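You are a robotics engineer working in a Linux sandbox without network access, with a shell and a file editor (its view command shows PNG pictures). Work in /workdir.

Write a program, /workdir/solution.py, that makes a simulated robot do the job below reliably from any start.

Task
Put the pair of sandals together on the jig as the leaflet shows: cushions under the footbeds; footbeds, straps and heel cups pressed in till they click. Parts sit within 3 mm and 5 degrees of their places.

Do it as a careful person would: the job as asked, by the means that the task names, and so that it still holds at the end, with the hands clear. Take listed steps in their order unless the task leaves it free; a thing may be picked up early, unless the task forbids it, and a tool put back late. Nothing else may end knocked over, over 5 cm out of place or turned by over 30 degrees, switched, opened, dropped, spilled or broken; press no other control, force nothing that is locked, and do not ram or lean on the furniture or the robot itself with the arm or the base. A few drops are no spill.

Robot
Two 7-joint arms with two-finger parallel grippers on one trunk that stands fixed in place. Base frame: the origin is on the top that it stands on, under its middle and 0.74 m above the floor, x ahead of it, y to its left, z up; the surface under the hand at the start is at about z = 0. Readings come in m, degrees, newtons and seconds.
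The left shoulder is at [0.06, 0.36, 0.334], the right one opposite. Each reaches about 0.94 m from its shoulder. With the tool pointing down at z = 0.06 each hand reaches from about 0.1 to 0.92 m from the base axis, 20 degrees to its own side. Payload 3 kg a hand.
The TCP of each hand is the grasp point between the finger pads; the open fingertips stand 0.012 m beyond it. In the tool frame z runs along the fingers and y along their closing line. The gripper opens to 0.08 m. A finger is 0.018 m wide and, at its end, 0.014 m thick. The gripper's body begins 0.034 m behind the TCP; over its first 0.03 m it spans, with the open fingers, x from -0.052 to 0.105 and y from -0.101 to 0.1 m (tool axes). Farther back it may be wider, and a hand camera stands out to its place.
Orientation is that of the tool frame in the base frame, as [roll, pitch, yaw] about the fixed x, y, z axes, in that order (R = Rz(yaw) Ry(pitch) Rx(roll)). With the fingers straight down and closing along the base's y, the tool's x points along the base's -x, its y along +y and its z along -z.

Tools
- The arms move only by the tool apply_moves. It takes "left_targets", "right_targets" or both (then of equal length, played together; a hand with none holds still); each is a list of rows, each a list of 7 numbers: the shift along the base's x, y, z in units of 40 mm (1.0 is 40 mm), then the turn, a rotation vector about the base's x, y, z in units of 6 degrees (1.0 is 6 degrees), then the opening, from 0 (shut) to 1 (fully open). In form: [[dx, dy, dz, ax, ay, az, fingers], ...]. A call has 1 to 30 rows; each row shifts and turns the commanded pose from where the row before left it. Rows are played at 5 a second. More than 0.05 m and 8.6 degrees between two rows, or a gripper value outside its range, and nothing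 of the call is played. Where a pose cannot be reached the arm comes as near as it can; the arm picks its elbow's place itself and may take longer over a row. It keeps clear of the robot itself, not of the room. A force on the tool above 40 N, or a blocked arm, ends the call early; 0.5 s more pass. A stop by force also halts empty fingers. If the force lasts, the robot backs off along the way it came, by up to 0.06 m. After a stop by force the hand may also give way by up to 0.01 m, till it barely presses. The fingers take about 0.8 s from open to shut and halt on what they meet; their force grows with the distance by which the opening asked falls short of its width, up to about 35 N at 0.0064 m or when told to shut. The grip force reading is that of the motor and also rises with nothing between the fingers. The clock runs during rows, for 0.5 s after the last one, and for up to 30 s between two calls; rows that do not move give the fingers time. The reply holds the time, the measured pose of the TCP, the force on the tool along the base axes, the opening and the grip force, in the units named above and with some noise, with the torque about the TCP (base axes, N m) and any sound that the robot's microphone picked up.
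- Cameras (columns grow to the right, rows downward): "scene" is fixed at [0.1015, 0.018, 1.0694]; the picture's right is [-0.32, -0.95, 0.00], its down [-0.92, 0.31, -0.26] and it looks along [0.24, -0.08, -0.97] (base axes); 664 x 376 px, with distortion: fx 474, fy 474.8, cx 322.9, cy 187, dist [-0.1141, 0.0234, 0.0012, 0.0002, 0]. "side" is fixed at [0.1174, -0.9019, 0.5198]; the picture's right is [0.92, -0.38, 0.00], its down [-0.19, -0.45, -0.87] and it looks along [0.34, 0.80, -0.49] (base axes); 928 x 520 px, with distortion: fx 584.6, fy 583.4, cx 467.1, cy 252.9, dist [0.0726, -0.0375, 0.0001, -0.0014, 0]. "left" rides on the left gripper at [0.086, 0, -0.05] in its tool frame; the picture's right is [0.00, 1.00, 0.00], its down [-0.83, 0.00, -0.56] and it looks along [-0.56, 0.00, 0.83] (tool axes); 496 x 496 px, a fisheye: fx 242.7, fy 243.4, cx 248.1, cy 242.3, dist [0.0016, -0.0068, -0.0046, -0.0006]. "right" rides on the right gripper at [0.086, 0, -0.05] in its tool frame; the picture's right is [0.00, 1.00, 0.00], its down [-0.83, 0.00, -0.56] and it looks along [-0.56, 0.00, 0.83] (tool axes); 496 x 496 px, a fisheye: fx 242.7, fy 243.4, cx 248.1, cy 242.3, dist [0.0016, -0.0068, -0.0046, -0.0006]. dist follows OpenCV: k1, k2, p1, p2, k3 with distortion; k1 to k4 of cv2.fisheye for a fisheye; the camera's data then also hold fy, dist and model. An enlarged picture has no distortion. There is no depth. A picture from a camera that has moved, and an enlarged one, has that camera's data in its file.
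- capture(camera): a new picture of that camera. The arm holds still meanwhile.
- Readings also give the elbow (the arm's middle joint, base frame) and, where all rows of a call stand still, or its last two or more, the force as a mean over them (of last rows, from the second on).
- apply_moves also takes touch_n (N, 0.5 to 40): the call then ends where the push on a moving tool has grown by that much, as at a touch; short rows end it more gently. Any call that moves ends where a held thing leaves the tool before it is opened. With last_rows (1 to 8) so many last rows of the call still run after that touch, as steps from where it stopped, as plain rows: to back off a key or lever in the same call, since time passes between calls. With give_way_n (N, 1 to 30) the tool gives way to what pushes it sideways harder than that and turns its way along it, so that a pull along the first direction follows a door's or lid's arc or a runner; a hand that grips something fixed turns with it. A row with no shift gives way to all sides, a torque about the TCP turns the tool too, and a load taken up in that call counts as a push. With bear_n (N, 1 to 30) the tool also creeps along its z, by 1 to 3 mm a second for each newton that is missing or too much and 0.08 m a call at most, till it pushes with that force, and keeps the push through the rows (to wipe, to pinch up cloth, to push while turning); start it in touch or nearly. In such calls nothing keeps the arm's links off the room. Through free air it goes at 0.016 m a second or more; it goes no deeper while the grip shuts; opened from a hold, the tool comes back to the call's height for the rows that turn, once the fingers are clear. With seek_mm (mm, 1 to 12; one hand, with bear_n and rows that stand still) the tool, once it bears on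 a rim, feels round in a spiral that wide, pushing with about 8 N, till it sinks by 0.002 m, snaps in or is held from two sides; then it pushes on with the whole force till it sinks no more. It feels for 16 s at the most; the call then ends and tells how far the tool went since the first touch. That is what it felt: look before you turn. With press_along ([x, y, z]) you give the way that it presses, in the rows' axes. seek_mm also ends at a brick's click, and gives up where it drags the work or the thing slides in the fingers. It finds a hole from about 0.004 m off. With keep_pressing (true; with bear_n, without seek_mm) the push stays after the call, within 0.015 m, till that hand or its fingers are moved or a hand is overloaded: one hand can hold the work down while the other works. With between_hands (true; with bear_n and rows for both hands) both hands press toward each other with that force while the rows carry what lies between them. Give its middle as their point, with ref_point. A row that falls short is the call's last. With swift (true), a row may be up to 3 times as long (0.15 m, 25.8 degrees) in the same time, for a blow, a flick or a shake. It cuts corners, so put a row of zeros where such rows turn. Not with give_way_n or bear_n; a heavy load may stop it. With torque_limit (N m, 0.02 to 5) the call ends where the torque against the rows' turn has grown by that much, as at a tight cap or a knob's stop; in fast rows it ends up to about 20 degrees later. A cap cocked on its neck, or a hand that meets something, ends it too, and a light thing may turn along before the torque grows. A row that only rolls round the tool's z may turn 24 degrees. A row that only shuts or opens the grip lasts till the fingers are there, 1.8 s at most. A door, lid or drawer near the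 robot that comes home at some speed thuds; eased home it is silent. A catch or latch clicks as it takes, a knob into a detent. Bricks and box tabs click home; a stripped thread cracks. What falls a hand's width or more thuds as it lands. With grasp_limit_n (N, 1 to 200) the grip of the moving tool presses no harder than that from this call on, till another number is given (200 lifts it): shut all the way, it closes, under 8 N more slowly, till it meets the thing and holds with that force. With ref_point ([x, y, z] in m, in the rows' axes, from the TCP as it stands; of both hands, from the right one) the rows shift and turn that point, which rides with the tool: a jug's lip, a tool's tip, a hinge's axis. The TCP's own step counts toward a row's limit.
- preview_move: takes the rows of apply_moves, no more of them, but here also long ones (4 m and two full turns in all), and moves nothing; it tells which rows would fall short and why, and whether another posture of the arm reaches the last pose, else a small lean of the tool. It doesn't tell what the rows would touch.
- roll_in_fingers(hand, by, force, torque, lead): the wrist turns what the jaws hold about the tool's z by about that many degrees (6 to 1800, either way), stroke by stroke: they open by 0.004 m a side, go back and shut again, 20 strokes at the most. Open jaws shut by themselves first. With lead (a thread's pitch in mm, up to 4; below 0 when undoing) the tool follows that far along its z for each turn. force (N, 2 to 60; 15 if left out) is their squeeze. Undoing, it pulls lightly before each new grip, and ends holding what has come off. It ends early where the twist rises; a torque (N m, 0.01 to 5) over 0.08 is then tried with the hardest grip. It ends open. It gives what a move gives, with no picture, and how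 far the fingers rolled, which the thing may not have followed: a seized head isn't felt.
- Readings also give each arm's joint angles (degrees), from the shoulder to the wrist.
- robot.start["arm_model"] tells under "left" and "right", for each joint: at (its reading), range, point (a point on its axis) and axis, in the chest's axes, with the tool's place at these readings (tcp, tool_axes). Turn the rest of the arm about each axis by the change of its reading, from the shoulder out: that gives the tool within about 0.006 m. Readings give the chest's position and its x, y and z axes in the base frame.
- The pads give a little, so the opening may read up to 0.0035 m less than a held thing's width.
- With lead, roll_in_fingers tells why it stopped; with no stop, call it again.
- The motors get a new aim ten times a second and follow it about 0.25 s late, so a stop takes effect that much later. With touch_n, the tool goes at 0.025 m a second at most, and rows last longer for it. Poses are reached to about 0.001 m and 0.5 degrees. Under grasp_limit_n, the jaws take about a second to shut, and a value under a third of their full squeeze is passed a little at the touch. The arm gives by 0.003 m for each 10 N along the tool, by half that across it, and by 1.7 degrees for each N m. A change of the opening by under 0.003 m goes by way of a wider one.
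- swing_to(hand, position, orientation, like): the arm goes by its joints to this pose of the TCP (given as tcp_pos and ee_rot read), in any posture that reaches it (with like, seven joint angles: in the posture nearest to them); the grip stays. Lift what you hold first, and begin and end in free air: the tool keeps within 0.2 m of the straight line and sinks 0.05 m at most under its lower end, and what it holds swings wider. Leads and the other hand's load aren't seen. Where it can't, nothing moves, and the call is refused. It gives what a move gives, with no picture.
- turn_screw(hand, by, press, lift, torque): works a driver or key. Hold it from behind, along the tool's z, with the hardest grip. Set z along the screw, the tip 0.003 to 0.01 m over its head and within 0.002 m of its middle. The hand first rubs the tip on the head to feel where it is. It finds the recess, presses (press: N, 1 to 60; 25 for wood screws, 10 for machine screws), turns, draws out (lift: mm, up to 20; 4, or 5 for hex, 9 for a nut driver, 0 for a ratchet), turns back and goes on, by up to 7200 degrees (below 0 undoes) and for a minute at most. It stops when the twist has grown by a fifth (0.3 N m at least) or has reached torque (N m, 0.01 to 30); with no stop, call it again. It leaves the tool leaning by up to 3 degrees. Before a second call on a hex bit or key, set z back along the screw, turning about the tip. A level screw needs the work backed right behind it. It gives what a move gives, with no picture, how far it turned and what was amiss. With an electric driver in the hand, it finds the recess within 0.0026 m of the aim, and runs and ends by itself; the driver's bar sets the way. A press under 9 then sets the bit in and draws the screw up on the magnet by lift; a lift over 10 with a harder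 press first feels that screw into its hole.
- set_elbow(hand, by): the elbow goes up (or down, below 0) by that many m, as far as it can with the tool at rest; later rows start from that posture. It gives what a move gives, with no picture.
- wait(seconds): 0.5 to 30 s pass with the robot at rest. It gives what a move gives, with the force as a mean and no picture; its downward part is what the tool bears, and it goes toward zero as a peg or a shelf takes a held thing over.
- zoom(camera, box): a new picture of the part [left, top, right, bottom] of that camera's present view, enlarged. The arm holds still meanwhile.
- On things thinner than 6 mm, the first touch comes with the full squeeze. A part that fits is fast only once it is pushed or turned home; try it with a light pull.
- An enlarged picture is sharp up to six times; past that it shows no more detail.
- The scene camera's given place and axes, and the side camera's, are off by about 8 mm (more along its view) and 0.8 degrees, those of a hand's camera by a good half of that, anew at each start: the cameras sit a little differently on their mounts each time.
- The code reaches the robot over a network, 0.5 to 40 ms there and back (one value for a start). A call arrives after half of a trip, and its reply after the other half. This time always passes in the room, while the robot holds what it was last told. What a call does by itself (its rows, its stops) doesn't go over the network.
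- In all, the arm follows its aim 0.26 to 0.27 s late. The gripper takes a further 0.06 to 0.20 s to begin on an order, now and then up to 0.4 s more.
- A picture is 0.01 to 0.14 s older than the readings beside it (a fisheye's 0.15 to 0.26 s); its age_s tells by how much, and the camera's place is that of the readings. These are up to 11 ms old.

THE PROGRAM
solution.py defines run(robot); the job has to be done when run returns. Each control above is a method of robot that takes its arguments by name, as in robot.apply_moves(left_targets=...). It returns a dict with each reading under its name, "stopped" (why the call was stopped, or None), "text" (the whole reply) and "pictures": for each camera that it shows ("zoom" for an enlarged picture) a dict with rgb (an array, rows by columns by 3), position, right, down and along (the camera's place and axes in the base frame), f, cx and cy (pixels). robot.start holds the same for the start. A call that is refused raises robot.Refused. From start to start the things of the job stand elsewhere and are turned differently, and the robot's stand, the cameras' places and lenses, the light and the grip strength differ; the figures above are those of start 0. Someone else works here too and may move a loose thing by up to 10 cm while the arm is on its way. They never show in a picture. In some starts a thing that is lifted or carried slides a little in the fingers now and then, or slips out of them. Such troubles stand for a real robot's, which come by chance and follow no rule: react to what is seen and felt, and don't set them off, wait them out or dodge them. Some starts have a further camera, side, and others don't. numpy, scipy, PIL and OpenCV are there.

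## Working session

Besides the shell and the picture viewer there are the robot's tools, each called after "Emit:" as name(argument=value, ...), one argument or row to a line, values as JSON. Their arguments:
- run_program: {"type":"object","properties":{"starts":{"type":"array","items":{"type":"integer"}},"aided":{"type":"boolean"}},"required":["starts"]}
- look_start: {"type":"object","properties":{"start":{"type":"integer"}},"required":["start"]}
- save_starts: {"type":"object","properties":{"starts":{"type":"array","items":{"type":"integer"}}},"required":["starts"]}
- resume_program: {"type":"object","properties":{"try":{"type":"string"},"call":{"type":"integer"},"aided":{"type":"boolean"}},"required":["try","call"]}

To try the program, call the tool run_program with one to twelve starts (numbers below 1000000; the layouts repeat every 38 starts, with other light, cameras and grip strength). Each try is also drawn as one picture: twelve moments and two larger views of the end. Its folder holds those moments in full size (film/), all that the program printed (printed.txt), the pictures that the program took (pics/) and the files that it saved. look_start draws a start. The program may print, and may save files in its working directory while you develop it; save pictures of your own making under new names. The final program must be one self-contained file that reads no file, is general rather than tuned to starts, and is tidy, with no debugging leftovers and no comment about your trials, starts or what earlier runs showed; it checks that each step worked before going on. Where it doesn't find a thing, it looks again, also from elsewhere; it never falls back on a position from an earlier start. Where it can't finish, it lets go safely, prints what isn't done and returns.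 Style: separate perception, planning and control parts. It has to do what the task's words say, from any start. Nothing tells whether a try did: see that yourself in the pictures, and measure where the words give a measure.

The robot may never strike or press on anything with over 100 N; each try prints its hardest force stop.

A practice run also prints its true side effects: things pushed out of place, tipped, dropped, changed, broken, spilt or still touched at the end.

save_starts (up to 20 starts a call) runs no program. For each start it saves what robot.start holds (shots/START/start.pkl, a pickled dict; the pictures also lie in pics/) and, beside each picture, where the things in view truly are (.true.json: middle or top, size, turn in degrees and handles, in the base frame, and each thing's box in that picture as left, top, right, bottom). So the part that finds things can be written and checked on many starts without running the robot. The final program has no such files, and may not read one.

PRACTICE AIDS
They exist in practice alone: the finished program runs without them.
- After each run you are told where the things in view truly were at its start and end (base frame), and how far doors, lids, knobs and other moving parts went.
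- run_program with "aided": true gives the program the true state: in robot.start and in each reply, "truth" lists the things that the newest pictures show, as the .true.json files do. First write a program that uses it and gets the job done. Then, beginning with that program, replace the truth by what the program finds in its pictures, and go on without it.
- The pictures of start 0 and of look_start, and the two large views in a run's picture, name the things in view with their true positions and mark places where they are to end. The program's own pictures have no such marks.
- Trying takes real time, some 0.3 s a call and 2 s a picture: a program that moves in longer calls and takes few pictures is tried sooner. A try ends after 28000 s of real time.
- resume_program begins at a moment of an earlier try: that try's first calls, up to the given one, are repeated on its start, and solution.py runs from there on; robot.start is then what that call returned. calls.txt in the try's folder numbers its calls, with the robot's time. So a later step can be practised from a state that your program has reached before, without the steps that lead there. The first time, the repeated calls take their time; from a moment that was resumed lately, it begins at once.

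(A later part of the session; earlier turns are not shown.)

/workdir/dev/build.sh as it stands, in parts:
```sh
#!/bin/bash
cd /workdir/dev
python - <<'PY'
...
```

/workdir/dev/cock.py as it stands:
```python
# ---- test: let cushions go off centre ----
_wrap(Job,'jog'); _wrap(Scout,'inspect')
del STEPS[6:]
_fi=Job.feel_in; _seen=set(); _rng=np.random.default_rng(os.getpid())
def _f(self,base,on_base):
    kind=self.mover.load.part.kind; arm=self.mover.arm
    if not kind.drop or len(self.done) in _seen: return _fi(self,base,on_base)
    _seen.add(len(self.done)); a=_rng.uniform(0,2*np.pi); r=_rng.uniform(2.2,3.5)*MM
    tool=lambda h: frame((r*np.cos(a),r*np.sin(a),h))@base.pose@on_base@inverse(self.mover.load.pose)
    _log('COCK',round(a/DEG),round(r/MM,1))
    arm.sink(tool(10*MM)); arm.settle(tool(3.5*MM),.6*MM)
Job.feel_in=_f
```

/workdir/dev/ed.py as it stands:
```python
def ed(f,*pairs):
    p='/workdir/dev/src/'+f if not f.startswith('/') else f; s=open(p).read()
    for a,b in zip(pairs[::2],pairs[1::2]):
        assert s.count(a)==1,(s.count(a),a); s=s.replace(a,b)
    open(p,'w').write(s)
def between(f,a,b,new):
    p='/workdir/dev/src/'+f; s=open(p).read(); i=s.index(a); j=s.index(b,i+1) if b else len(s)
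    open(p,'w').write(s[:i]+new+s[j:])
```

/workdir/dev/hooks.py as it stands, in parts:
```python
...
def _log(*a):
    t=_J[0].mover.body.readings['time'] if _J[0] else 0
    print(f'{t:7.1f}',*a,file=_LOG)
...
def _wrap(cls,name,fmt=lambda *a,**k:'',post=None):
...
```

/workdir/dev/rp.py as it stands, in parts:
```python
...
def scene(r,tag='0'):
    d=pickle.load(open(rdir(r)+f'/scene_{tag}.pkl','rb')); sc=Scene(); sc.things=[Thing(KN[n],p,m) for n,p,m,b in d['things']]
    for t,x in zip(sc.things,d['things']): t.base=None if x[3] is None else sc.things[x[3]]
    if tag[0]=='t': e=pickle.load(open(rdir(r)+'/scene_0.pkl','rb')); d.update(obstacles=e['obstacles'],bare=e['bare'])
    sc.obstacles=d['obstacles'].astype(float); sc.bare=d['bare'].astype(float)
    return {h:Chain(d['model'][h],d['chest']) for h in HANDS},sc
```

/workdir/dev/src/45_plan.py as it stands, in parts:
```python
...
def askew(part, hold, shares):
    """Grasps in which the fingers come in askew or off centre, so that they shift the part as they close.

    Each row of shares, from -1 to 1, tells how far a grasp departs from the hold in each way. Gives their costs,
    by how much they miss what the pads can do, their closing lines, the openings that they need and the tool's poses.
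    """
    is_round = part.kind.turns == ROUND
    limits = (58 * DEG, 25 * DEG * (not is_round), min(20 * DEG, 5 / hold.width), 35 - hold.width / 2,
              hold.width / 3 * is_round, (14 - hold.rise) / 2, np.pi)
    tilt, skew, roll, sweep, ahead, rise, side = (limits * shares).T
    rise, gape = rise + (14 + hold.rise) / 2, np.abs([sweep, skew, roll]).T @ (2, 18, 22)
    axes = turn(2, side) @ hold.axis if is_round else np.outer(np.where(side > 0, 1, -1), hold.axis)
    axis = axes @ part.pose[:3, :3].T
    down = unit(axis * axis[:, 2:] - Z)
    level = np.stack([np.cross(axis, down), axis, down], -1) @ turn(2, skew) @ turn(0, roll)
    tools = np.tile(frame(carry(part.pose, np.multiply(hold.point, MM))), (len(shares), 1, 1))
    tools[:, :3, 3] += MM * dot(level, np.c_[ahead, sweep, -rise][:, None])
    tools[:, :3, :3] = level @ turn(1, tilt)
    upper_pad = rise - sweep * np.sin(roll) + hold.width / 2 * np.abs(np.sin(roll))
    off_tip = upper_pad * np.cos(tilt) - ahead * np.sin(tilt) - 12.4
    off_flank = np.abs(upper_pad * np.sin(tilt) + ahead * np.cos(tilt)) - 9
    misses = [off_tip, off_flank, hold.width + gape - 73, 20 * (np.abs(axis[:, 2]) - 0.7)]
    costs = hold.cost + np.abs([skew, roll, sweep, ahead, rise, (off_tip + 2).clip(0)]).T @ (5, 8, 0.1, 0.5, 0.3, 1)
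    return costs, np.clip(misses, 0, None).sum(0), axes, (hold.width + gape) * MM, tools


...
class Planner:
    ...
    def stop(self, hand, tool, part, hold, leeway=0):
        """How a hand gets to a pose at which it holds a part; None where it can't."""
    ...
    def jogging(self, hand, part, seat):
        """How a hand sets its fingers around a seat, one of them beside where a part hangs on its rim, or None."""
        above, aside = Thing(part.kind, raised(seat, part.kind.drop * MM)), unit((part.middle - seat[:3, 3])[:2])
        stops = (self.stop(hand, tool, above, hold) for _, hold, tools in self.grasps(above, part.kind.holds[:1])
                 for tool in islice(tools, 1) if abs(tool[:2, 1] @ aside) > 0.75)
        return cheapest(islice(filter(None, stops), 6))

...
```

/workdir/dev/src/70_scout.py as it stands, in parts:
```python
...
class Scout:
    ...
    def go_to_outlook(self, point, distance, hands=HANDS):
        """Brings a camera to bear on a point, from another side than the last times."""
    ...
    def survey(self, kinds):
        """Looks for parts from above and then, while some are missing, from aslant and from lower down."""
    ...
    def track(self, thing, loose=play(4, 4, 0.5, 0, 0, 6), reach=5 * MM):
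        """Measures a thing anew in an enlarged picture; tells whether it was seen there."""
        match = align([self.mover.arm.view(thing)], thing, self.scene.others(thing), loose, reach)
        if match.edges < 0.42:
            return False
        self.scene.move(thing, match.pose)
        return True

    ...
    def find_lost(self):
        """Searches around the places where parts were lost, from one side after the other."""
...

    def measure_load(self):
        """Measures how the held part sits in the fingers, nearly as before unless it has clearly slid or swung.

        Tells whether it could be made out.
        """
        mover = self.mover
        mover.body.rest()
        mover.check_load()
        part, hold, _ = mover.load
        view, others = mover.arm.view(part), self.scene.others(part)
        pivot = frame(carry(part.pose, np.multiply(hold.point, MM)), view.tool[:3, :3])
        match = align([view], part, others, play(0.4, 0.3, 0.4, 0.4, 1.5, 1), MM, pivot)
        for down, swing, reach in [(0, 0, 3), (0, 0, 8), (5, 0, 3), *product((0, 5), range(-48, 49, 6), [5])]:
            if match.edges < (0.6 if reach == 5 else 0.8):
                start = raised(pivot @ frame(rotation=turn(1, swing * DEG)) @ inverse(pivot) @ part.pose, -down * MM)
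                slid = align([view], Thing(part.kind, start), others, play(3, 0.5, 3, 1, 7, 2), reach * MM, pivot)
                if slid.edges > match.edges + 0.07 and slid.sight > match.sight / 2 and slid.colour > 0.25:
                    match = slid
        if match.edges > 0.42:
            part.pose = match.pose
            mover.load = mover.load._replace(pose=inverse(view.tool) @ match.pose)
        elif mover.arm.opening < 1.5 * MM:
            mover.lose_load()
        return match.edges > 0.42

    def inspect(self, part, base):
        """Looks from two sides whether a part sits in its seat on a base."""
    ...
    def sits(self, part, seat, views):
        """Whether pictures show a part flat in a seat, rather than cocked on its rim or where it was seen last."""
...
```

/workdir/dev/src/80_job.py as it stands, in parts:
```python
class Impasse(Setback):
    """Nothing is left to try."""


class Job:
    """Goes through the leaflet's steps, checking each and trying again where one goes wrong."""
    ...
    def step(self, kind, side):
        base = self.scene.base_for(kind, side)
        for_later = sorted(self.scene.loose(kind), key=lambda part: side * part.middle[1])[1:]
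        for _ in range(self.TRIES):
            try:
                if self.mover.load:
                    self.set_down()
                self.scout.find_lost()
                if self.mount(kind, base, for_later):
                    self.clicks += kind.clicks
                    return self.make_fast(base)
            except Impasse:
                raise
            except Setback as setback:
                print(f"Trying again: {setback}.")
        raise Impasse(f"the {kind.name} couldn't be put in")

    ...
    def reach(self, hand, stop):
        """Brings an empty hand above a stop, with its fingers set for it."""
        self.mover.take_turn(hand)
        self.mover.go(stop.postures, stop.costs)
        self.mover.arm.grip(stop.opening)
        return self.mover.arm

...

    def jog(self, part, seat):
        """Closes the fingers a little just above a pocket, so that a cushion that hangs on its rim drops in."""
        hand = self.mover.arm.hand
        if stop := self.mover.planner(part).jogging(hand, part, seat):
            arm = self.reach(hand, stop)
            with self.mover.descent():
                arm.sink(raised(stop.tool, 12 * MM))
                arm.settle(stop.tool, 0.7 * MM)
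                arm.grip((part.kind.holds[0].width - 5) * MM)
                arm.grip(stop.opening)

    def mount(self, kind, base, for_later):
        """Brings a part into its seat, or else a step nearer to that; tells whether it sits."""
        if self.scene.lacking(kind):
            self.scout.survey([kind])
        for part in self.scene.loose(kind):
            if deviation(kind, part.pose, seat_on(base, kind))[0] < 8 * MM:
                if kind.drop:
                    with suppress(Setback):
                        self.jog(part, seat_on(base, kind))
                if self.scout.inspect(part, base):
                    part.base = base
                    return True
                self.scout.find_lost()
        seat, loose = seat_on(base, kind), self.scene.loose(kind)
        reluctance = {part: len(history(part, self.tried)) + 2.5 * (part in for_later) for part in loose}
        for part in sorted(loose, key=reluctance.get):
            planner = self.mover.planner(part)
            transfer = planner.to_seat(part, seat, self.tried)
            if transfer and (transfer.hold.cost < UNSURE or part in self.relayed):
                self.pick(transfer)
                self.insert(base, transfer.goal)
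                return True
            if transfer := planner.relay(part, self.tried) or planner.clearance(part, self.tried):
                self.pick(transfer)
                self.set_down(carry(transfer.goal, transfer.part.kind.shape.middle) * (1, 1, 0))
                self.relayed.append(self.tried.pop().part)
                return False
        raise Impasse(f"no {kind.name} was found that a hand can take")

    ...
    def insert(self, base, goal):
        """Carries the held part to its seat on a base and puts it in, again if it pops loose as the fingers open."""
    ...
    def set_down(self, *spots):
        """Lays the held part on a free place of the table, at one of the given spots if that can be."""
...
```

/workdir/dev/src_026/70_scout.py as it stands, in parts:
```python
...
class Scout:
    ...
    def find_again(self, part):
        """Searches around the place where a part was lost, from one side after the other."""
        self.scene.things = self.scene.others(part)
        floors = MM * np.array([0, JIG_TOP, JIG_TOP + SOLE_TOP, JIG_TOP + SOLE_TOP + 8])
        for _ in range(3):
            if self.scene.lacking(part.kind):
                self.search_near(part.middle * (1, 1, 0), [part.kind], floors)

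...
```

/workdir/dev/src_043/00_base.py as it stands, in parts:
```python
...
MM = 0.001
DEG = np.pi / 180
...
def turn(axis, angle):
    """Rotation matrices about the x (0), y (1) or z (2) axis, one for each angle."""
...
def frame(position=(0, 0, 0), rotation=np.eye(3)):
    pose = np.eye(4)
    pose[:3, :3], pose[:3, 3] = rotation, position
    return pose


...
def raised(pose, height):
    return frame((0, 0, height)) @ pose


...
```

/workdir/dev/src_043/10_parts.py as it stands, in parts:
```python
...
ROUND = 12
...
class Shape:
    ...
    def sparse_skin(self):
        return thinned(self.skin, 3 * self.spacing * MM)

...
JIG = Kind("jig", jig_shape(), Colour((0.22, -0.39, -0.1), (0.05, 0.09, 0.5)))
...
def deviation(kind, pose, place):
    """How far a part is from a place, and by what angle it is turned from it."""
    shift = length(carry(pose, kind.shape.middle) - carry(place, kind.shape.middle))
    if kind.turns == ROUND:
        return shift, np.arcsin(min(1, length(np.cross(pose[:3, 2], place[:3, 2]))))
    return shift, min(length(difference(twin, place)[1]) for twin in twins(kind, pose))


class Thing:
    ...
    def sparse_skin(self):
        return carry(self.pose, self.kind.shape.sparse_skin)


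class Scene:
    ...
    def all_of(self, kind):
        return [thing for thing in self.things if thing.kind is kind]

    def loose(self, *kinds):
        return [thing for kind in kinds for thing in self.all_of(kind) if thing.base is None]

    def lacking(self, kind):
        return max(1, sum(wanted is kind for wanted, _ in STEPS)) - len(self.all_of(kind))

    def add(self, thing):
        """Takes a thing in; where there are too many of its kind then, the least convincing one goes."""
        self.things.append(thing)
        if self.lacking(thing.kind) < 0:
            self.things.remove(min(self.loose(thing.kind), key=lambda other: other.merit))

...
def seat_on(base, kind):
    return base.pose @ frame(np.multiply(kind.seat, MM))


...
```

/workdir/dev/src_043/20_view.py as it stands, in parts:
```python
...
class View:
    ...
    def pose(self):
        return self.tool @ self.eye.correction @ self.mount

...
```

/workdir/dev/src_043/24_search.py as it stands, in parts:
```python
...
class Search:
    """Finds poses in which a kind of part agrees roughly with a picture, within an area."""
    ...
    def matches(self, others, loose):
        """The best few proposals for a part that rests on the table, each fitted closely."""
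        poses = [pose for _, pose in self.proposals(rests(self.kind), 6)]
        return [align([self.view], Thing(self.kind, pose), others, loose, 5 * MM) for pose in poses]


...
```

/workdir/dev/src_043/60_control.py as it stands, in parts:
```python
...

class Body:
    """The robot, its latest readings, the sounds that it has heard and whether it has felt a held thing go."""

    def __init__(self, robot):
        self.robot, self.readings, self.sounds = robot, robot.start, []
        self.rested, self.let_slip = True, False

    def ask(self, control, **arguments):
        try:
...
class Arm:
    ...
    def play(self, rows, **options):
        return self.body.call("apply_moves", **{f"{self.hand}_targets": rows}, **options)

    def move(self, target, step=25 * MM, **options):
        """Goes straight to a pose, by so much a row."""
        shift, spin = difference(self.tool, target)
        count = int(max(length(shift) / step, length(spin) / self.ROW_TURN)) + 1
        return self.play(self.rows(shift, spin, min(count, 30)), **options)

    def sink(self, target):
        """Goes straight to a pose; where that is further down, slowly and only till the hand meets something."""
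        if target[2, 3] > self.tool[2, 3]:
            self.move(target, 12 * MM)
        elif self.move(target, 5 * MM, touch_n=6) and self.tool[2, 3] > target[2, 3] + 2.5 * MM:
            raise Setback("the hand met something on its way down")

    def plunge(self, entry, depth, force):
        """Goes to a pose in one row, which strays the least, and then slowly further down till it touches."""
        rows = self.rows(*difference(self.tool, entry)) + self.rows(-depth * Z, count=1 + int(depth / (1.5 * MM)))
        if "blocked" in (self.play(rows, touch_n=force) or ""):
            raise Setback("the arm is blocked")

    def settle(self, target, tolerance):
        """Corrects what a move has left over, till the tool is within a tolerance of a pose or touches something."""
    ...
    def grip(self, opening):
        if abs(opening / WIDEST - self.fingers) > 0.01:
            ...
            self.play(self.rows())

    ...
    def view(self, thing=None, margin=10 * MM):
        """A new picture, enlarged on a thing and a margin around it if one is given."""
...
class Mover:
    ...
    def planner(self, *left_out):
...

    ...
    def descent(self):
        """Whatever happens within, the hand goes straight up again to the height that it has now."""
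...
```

View /workdir/pics/a.png

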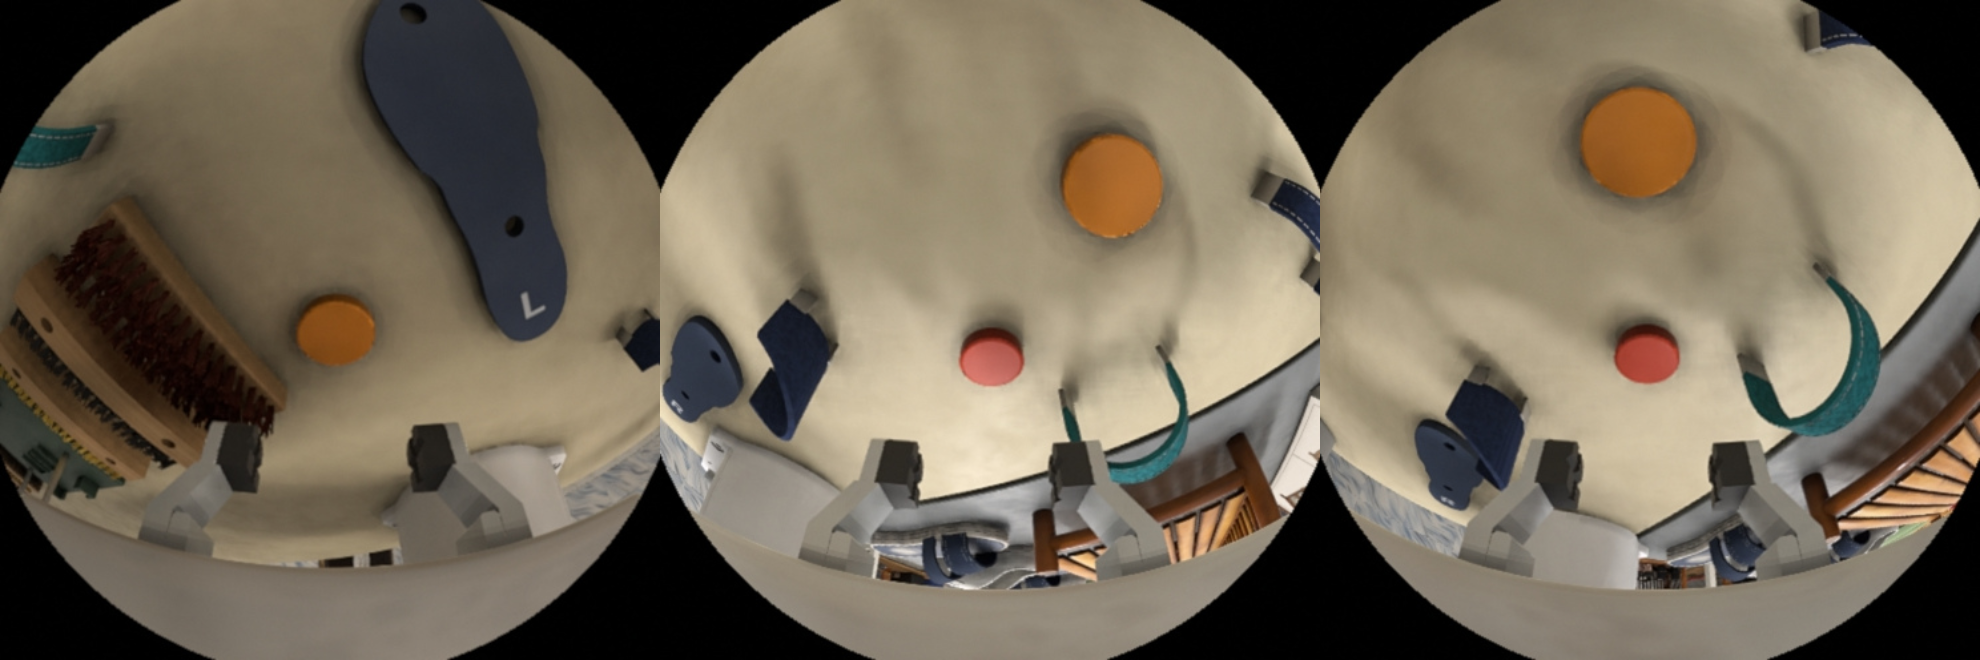

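```bash
cd /workdir/dev; cat > /tmp/e.py <<'EOF'
import sys; sys.path.insert(0,'/workdir/dev')
from ed import *
between('80_job.py', '    def jog(self, part, seat):', '        seat, loose = seat_on', '''    def jog(self, part, seat):
        """Pushes a cushion that hangs on the rim of its pocket toward the middle, and pats it down."""
        hand, width = self.mover.arm.hand, part.kind.holds[0].width * MM
        if stop := self.mover.planner(part).jogging(hand, part, seat):
            arm = self.reach(hand, stop)
            with self.mover.descent():
                arm.sink(raised(stop.tool, 14 * MM))
                with self.mover.descent():
                    arm.settle(stop.tool, 0.7 * MM)
                    arm.grip(width - 5 * MM)
                    arm.grip(stop.opening)
                arm.grip(width / 2)
                arm.plunge(raised(stop.tool, 10 * MM), 14 * MM, 8)

    def ease_in(self, part, base):
        """Looks whether a part that is about at its seat sits in it, and helps a cushion to; tells whether it does."""
        kind = part.kind
        for _ in range(4 if kind.drop else 1):
            if part in self.scene.things and deviation(kind, part.pose, seat_on(base, kind))[0] < 10 * MM:
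                if kind.drop:
                    with suppress(Setback):
                        self.jog(part, seat_on(base, kind))
                if self.scout.inspect(part, base):
                    part.base = base
                    return True
        return False

    def mount(self, kind, base, for_later):
        """Brings a part into its seat, or else a step nearer to that; tells whether it sits."""
        if self.scene.lacking(kind):
            self.scout.survey([kind])
        if any(self.ease_in(part, base) for part in self.scene.loose(kind)):
            return True
        if self.scene.lost:
            return False
''')
ed('80_job.py','''                    self.set_down()
                self.scout.find_lost()
''','''                    self.set_down()
                    self.scout.find_again(base)
                self.scout.find_lost()
''', '''class Impasse(Setback):
    """Nothing is left to try."""


''','')
ed('60_control.py','''class Body:''','''class Impasse(Setback):
    """Nothing is left to try."""


class Body:''')
ed('70_scout.py','''    def measure_load(self):''','''    def find_again(self, base):
        """Measures the jig or a sole on it anew, and searches for the jig if that isn't where it was."""
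        jig = self.scene.all_of(JIG)[0]
        for _ in range(4):
            self.go_to_outlook(jig.middle, 0.33)
            if self.track(base):
                return
            before, search = jig.pose, Search(self.mover.arm.view(jig, 0.1), JIG, jig.middle, (0.24, 0.24))
            for match in sorted(search.matches([], play(8, 8, 0, 0, 0, 8)), key=lambda match: -match.edges)[:3]:
                self.scene.move(jig, match.pose)
                if self.track(base):
                    return
            self.scene.move(jig, before)
        raise Impasse(f"the {base.kind.name} is no longer in its place")

    def measure_load(self):''')
ed('45_plan.py','''    is_round = part.kind.turns == ROUND
    limits = (58 * DEG, 25 * DEG * (not is_round), min(20 * DEG, 5 / hold.width), 35 - hold.width / 2,
              hold.width / 3 * is_round, (14 - hold.rise) / 2, np.pi)
''','''    is_round, can_slide = part.kind.turns == ROUND, part.sparse_skin[:, 2].min() < 10 * MM
    limits = (58 * DEG, 25 * DEG * (not is_round), min(20 * DEG, 5 / hold.width), (35 - hold.width / 2) * can_slide,
              hold.width / 3 * is_round, (14 - hold.rise) / 2, np.pi)
''')
EOF
python /tmp/e.py; cat >> cock.py <<'EOF'
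_wrap(Scout,'find_again')
_st=Job.step
def _s(self,kind,side):
    if len(self.done) in (_rng.integers(2),4):
        jig=self.scene.all_of(JIG)[0]; a=_rng.uniform(0,7); r=_rng.uniform(6,25)*MM; w=_rng.uniform(-6,6)*DEG
        _log('SHIFT',round(r/MM),round(w/DEG)); self.scene.move(jig,jig.pose@frame((r*np.cos(a),r*np.sin(a),0),turn(2,w))); _seen.add(len(self.done))
    return _st(self,kind,side)
Job.step=_s
EOF
./build.sh cock.py; awk 'length>120 {print FILENAME": "FNR": "length}' src/*.py
```

```text
2471 ../solution.py
```

```bash
cd /workdir && ls && ls dev dev/src && cat dev/build.sh && cat dev/cock.py && wc -l dev/src/*
```

```text
__pycache__
dev
pics
runs
shots
solution.py
start0
dev:
ba.py
build.sh
cal0.pkl
cal18.pkl
cock.py
collect.py
data.py
drops.py
ed.py
endtruth.py
exp1.py
exp2.py
exp3.py
exp4.py
geo.py
grasplog.py
holdstat.py
hooks.py
inject.py
jit.py
jit2.py
kin0.py
lib0.py
load.py
mkinject.py
mont.py
outl.pkl
outl.py
plotlay.py
refit.py
resid.py
rp.py
sf.py
smap.py
src
src_026
src_027
src_031
src_032
src_038
src_042
src_043
t1.py
t2.py
t36.py
t_plan.py
t_search.py
t_search2.py
t_sits.py
t_slid.py
t_stereo.py
t_stuck.py
t_x.py
truth.py
v_tmp.py
viewlog.py
why.py

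dev/src:
00_base.py
10_parts.py
20_view.py
22_fit.py
24_search.py
26_stereo.py
40_kin.py
45_plan.py
60_control.py
70_scout.py
80_job.py
#!/bin/bash
cd /workdir/dev
python - <<'PY'
import glob
open('../solution.py','w').write('\n\n\n'.join(open(f).read().strip('\n') for f in sorted(glob.glob('src/*.py')))+'\n')
PY
if [ "$1" != final ]; then (echo; cat hooks.py; for f in $1; do echo; cat $f; done) >> ../solution.py; fi
python -m py_compile ../solution.py; wc -l ../solution.py
# ---- test: let cushions go off centre ----
_wrap(Job,'jog'); _wrap(Scout,'inspect')
del STEPS[6:]
_fi=Job.feel_in; _seen=set(); _rng=np.random.default_rng(os.getpid())
def _f(self,base,on_base):
    kind=self.mover.load.part.kind; arm=self.mover.arm
    if not kind.drop or len(self.done) in _seen: return _fi(self,base,on_base)
    _seen.add(len(self.done)); a=_rng.uniform(0,2*np.pi); r=_rng.uniform(2.2,3.5)*MM
    tool=lambda h: frame((r*np.cos(a),r*np.sin(a),h))@base.pose@on_base@inverse(self.mover.load.pose)
    _log('COCK',round(a/DEG),round(r/MM,1))
    arm.sink(tool(10*MM)); arm.settle(tool(3.5*MM),.6*MM)
Job.feel_in=_f
_wrap(Scout,'find_again')
_st=Job.step
def _s(self,kind,side):
    if len(self.done) in (_rng.integers(2),4):
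        jig=self.scene.all_of(JIG)[0]; a=_rng.uniform(0,7); r=_rng.uniform(6,25)*MM; w=_rng.uniform(-6,6)*DEG
        _log('SHIFT',round(r/MM),round(w/DEG)); self.scene.move(jig,jig.pose@frame((r*np.cos(a),r*np.sin(a),0),turn(2,w))); _seen.add(len(self.done))
    return _st(self,kind,side)
Job.step=_s
   151 dev/src/00_base.py
   420 dev/src/10_parts.py
   115 dev/src/20_view.py
    84 dev/src/22_fit.py
   132 dev/src/24_search.py
    59 dev/src/26_stereo.py
   244 dev/src/40_kin.py
   337 dev/src/45_plan.py
   229 dev/src/60_control.py
   278 dev/src/70_scout.py
   277 dev/src/80_job.py
  2326 total
```

```bash
cd /workdir && cat dev/src/80_job.py
```

```text
class Job:
    """Goes through the leaflet's steps, checking each and trying again where one goes wrong."""
    TRIES = 14
    PECKS = ((0, 0), (0.7, 0), (-0.7, 0), (0, 0.7), (0, -0.7), (1.5, 0), (-1.5, 0), (2.3, 0), (-2.3, 0))
    PRESSES = (12, 12, 14, 18, 22)

    def __init__(self, robot):
        self.scene = Scene()
        self.mover = Mover(robot, self.scene)
        self.scout = Scout(self.mover, self.scene)
        self.done, self.doubts, self.tried, self.relayed, self.clicks = [], [], [], [], 0

    def work(self):
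        self.mover.take_turn(HANDS[1])
        self.mover.park()
        self.scout.get_bearings()
        for kind, side in STEPS:
            self.step(kind, side)
            self.done.append((kind, side))
        for sole in [self.scene.all_of(kind)[0] for kind in SOLES.values()]:
            if not self.scout.inspect(sole, sole.base):
                self.doubts.append(f"the {sole.kind.name} no longer sits right on the jig")

    @property
    def new_clicks(self):
        return self.mover.body.latched - self.clicks

    def step(self, kind, side):
        base = self.scene.base_for(kind, side)
        for_later = sorted(self.scene.loose(kind), key=lambda part: side * part.middle[1])[1:]
        for _ in range(self.TRIES):
            try:
                if self.mover.load:
                    self.set_down()
                    self.scout.find_again(base)
                self.scout.find_lost()
                if self.mount(kind, base, for_later):
                    self.clicks += kind.clicks
                    return self.make_fast(base)
            except Impasse:
                raise
            except Setback as setback:
                print(f"Trying again: {setback}.")
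        raise Impasse(f"the {kind.name} couldn't be put in")

    def make_fast(self, base):
        """Presses the parts on a base home again, one by one, while one of them has been heard to come loose."""
        riders = [part for kind in KINDS[::-1] for part in self.scene.all_of(kind) if part.base is base and kind.clicks]
        for hand, part in product(HANDS, riders):
            if self.new_clicks < 0 and (stop := self.mover.planner().pressing(hand, part)):
                with suppress(Setback):
                    self.press(hand, stop)
        if self.new_clicks < 0:
            self.doubts.append(f"a part on the {base.kind.name} came loose and didn't click in again")
        self.clicks += self.new_clicks

    def reach(self, hand, stop):
        """Brings an empty hand above a stop, with its fingers set for it."""
        self.mover.take_turn(hand)
        self.mover.go(stop.postures, stop.costs)
        self.mover.arm.grip(stop.opening)
        return self.mover.arm

    def press(self, hand, stop):
        arm = self.reach(hand, stop)
        arm.settle(raised(stop.tool, stop.lift), MM)
        with self.mover.descent():
            arm.sink(raised(stop.tool, 3 * MM))
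            arm.bear_down(self.PRESSES[0], stop.tool)

    def jog(self, part, seat):
        """Pushes a cushion that hangs on the rim of its pocket toward the middle, and pats it down."""
        hand, width = self.mover.arm.hand, part.kind.holds[0].width * MM
        if stop := self.mover.planner(part).jogging(hand, part, seat):
            arm = self.reach(hand, stop)
            with self.mover.descent():
                arm.sink(raised(stop.tool, 14 * MM))
                with self.mover.descent():
                    arm.settle(stop.tool, 0.7 * MM)
                    arm.grip(width - 5 * MM)
                    arm.grip(stop.opening)
                arm.grip(width / 2)
                arm.plunge(raised(stop.tool, 10 * MM), 14 * MM, 8)

    def ease_in(self, part, base):
        """Looks whether a part that is about at its seat sits in it, and helps a cushion to; tells whether it does."""
        kind = part.kind
        for _ in range(4 if kind.drop else 1):
            if part in self.scene.things and deviation(kind, part.pose, seat_on(base, kind))[0] < 10 * MM:
                if kind.drop:
                    with suppress(Setback):
                        self.jog(part, seat_on(base, kind))
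                if self.scout.inspect(part, base):
                    part.base = base
                    return True
        return False

    def mount(self, kind, base, for_later):
        """Brings a part into its seat, or else a step nearer to that; tells whether it sits."""
        if self.scene.lacking(kind):
            self.scout.survey([kind])
        if any(self.ease_in(part, base) for part in self.scene.loose(kind)):
            return True
        if self.scene.lost:
            return False
        seat, loose = seat_on(base, kind), self.scene.loose(kind)
        reluctance = {part: len(history(part, self.tried)) + 2.5 * (part in for_later) for part in loose}
        for part in sorted(loose, key=reluctance.get):
            planner = self.mover.planner(part)
            transfer = planner.to_seat(part, seat, self.tried)
            if transfer and (transfer.hold.cost < UNSURE or part in self.relayed):
                self.pick(transfer)
                self.insert(base, transfer.goal)
                return True
            if transfer := planner.relay(part, self.tried) or planner.clearance(part, self.tried):
                self.pick(transfer)
                self.set_down(carry(transfer.goal, transfer.part.kind.shape.middle) * (1, 1, 0))
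                self.relayed.append(self.tried.pop().part)
                return False
        raise Impasse(f"no {kind.name} was found that a hand can take")

    def pick(self, transfer):
        mover, part, hold = self.mover, transfer.part, transfer.hold
        grasp = inverse(part.pose) @ transfer.pick.tool
        self.tried.append(transfer)
        arm = self.reach(transfer.hand, transfer.pick)
        self.look_at(part, 5 * MM)
        self.scout.glance(arm.view(), part.middle)
        room = mover.planner(part).room(part.pose @ grasp, part, hold, leeway=0.7 * MM)
        if room is None:
            raise Setback("there is no room for the hand")
        arm.grip(room[0])
        arm.settle(raised(part.pose @ grasp, transfer.pick.lift), 1.5 * MM)
        with mover.descent():
            arm.sink(raised(part.pose @ grasp, 20 * MM))
            self.look_at(part, 3 * MM)
            arm.sink(part.pose @ grasp)
            arm.settle(part.pose @ grasp, 0.7 * MM)
            arm.grip(0)
            if not -4.5 * MM < arm.opening - hold.width * MM < 6 * MM:
                arm.grip(room[0])
                self.scene.lose(part)
                raise Setback(f"the {part.kind.name} isn't between the fingers as it should be")
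            in_hand = in_fingers(part.pose @ grasp, part, hold)
            in_hand[[0, 2], 3] = (inverse(arm.tool) @ part.pose)[[0, 2], 3]
            mover.load, mover.body.let_slip = Load(part, hold, in_hand), False
        self.look_at_load()

    def look_at(self, part, reach):
        if not self.scout.track(part, reach=reach):
            self.scene.lose(part)
            raise Setback(f"the {part.kind.name} isn't where it was")

    def look_at_load(self):
        if not self.scout.measure_load():
            raise Setback(f"the {self.mover.load.part.kind.name} can't be made out in the fingers")

    def insert(self, base, goal):
        """Carries the held part to its seat on a base and puts it in, again if it pops loose as the fingers open."""
        mover, arm, part = self.mover, self.mover.arm, self.mover.load.part
        berth = mover.planner(part).seating(arm.hand, mover.load, goal)
        if berth is None:
            raise Setback(f"the {part.kind.name} can't be put in as it sits in the fingers")
        stop, on_base = berth.stop, inverse(base.pose) @ berth.pose
        mover.go(stop.postures, stop.costs)
        self.look_at_load()
        self.scout.track(base, play(2, 2, 0.5, 0, 0, 1.5), 3 * MM)
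        arm.settle(raised(base.pose @ on_base, stop.lift) @ inverse(mover.load.pose), 2 * MM)
        with mover.descent():
            self.feel_in(base, on_base)
            latched = mover.body.latched
            for _ in range(3):
                arm.grip(stop.opening)
                if mover.body.latched >= latched:
                    break
                arm.grip(0)
                arm.bear_down(self.PRESSES[0], arm.tool)
                if mover.body.latched < latched:
                    self.feel_in(base, on_base)
            self.let_go(stop.opening)
            part.pose = raised(base.pose @ on_base, -part.kind.drop * MM)
            views = [] if part.kind.clicks else [arm.view(part)]
        if views and not self.scout.sits(part, part.pose, [arm.view(part), *views]):
            raise Setback(f"the {part.kind.name} doesn't sit right")
        part.base = base

    def feel_in(self, base, on_base):
        """Lowers the held part into its seat, a little to another side each time that it meets the rim instead."""
        mover, arm, kind = self.mover, self.mover.arm, self.mover.load.part.kind
        rim, bottomed = (kind.lead - kind.drop) * MM, 0

        def tool_at(height):
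            return raised(base.pose @ on_base, height) @ inverse(mover.load.pose)

        for ahead, aside in self.PECKS:
            arm.sink(tool_at(rim + 10 * MM))
            self.look_at_load()
            self.scout.track(base, play(0.7, 0.7, 0.3, 0, 0, 0.4), 1.5 * MM)
            offset = frame(MM * (aside * arm.tool[:3, 1] + ahead * np.cross(Z, arm.tool[:3, 1])))
            arm.settle(offset @ tool_at(rim + 2 * MM), 0.55 * MM)
            latched = mover.body.latched
            arm.plunge(offset @ tool_at(rim - 2 * MM), rim + 2 * MM, 5)
            height = arm.tool[2, 3] - tool_at(0)[2, 3]
            tips = carry(arm.tool, finger_skin(arm.opening))[:, 2].min() - base.pose[2, 3] - SOLE_TOP * MM
            if kind.drop and tips < 0.7 * MM:
                arm.move(raised(arm.tool, 1.4 * MM - tips))
                return
            if not kind.clicks and height < (-MM if kind.drop else 2 * MM):
                return
            if kind.clicks and height < 2.5 * MM:
                bottomed += 1
                for force in self.PRESSES:
                    if mover.body.latched <= latched:
                        arm.bear_down(force, tool_at(0))
            if mover.body.latched > latched:
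                return
            mover.check_load()
            if bottomed == 2:
                break
        raise Setback(f"the {kind.name} doesn't go into its place")

    def let_go(self, opening):
        self.mover.load = None
        self.mover.arm.grip(opening)

    def set_down(self, *spots):
        """Lays the held part on a free place of the table, at one of the given spots if that can be."""
        mover, arm = self.mover, self.mover.arm
        seen = self.scout.measure_load()
        part, hold, in_hand = mover.load
        planner = mover.planner(part)
        kind, side = STEPS[len(self.done)]
        seat = seat_on(self.scene.base_for(kind, side), kind) if part.kind is kind else None
        spots = [*spots, *planner.free_spots]
        berth = planner.berth(arm.hand, part.kind, hold, in_hand, spots, arm.posture[None], seat)
        if berth is None:
            return self.lower_here()
        mover.go(berth.stop.postures, berth.stop.costs)
        seen &= self.scout.measure_load()
        with mover.descent():
            if seen and is_at(part, arm.tool @ in_hand):
                arm.sink(raised(berth.stop.tool, 12 * MM))
            arm.move(raised(berth.stop.tool, -2 * MM), 3 * MM, touch_n=4)
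            self.let_go(berth.stop.opening)
            part.pose = berth.rest
        return self.look_at(part, 7 * MM)

    def lower_here(self):
        """Lowers the held part straight down till it touches something, and lets go."""
        arm, part = self.mover.arm, self.mover.load.part
        with self.mover.descent():
            arm.move(raised(arm.tool, -arm.tool[2, 3]), 5 * MM, touch_n=3)
            part.pose = arm.tool @ self.mover.load.pose
            self.scene.lose(part)
            self.let_go(arm.opening + 12 * MM)

    def wind_up(self):
        """Lets go of what is still held, takes the hand clear and tells what isn't done."""
        for way_out in (self.set_down, self.lower_here):
            if self.mover.load:
                with suppress(Setback):
                    way_out()
        with suppress(Setback):
            self.mover.park()
        names = {side: name for name, side in SIDES.items()}
        open_points = [f"the {names[side]} sandal lacks its {kind.name.removeprefix(names[side] + ' ')}"
                       for kind, side in STEPS[len(self.done):]] + self.doubts
        print(f"Not done: {'; '.join(open_points)}." if open_points else "Both sandals are together.")


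def run(robot):
    job = Job(robot)
    try:
        job.work()
    except Setback as setback:
        print(f"Giving up: {setback}.")
    job.wind_up()
```

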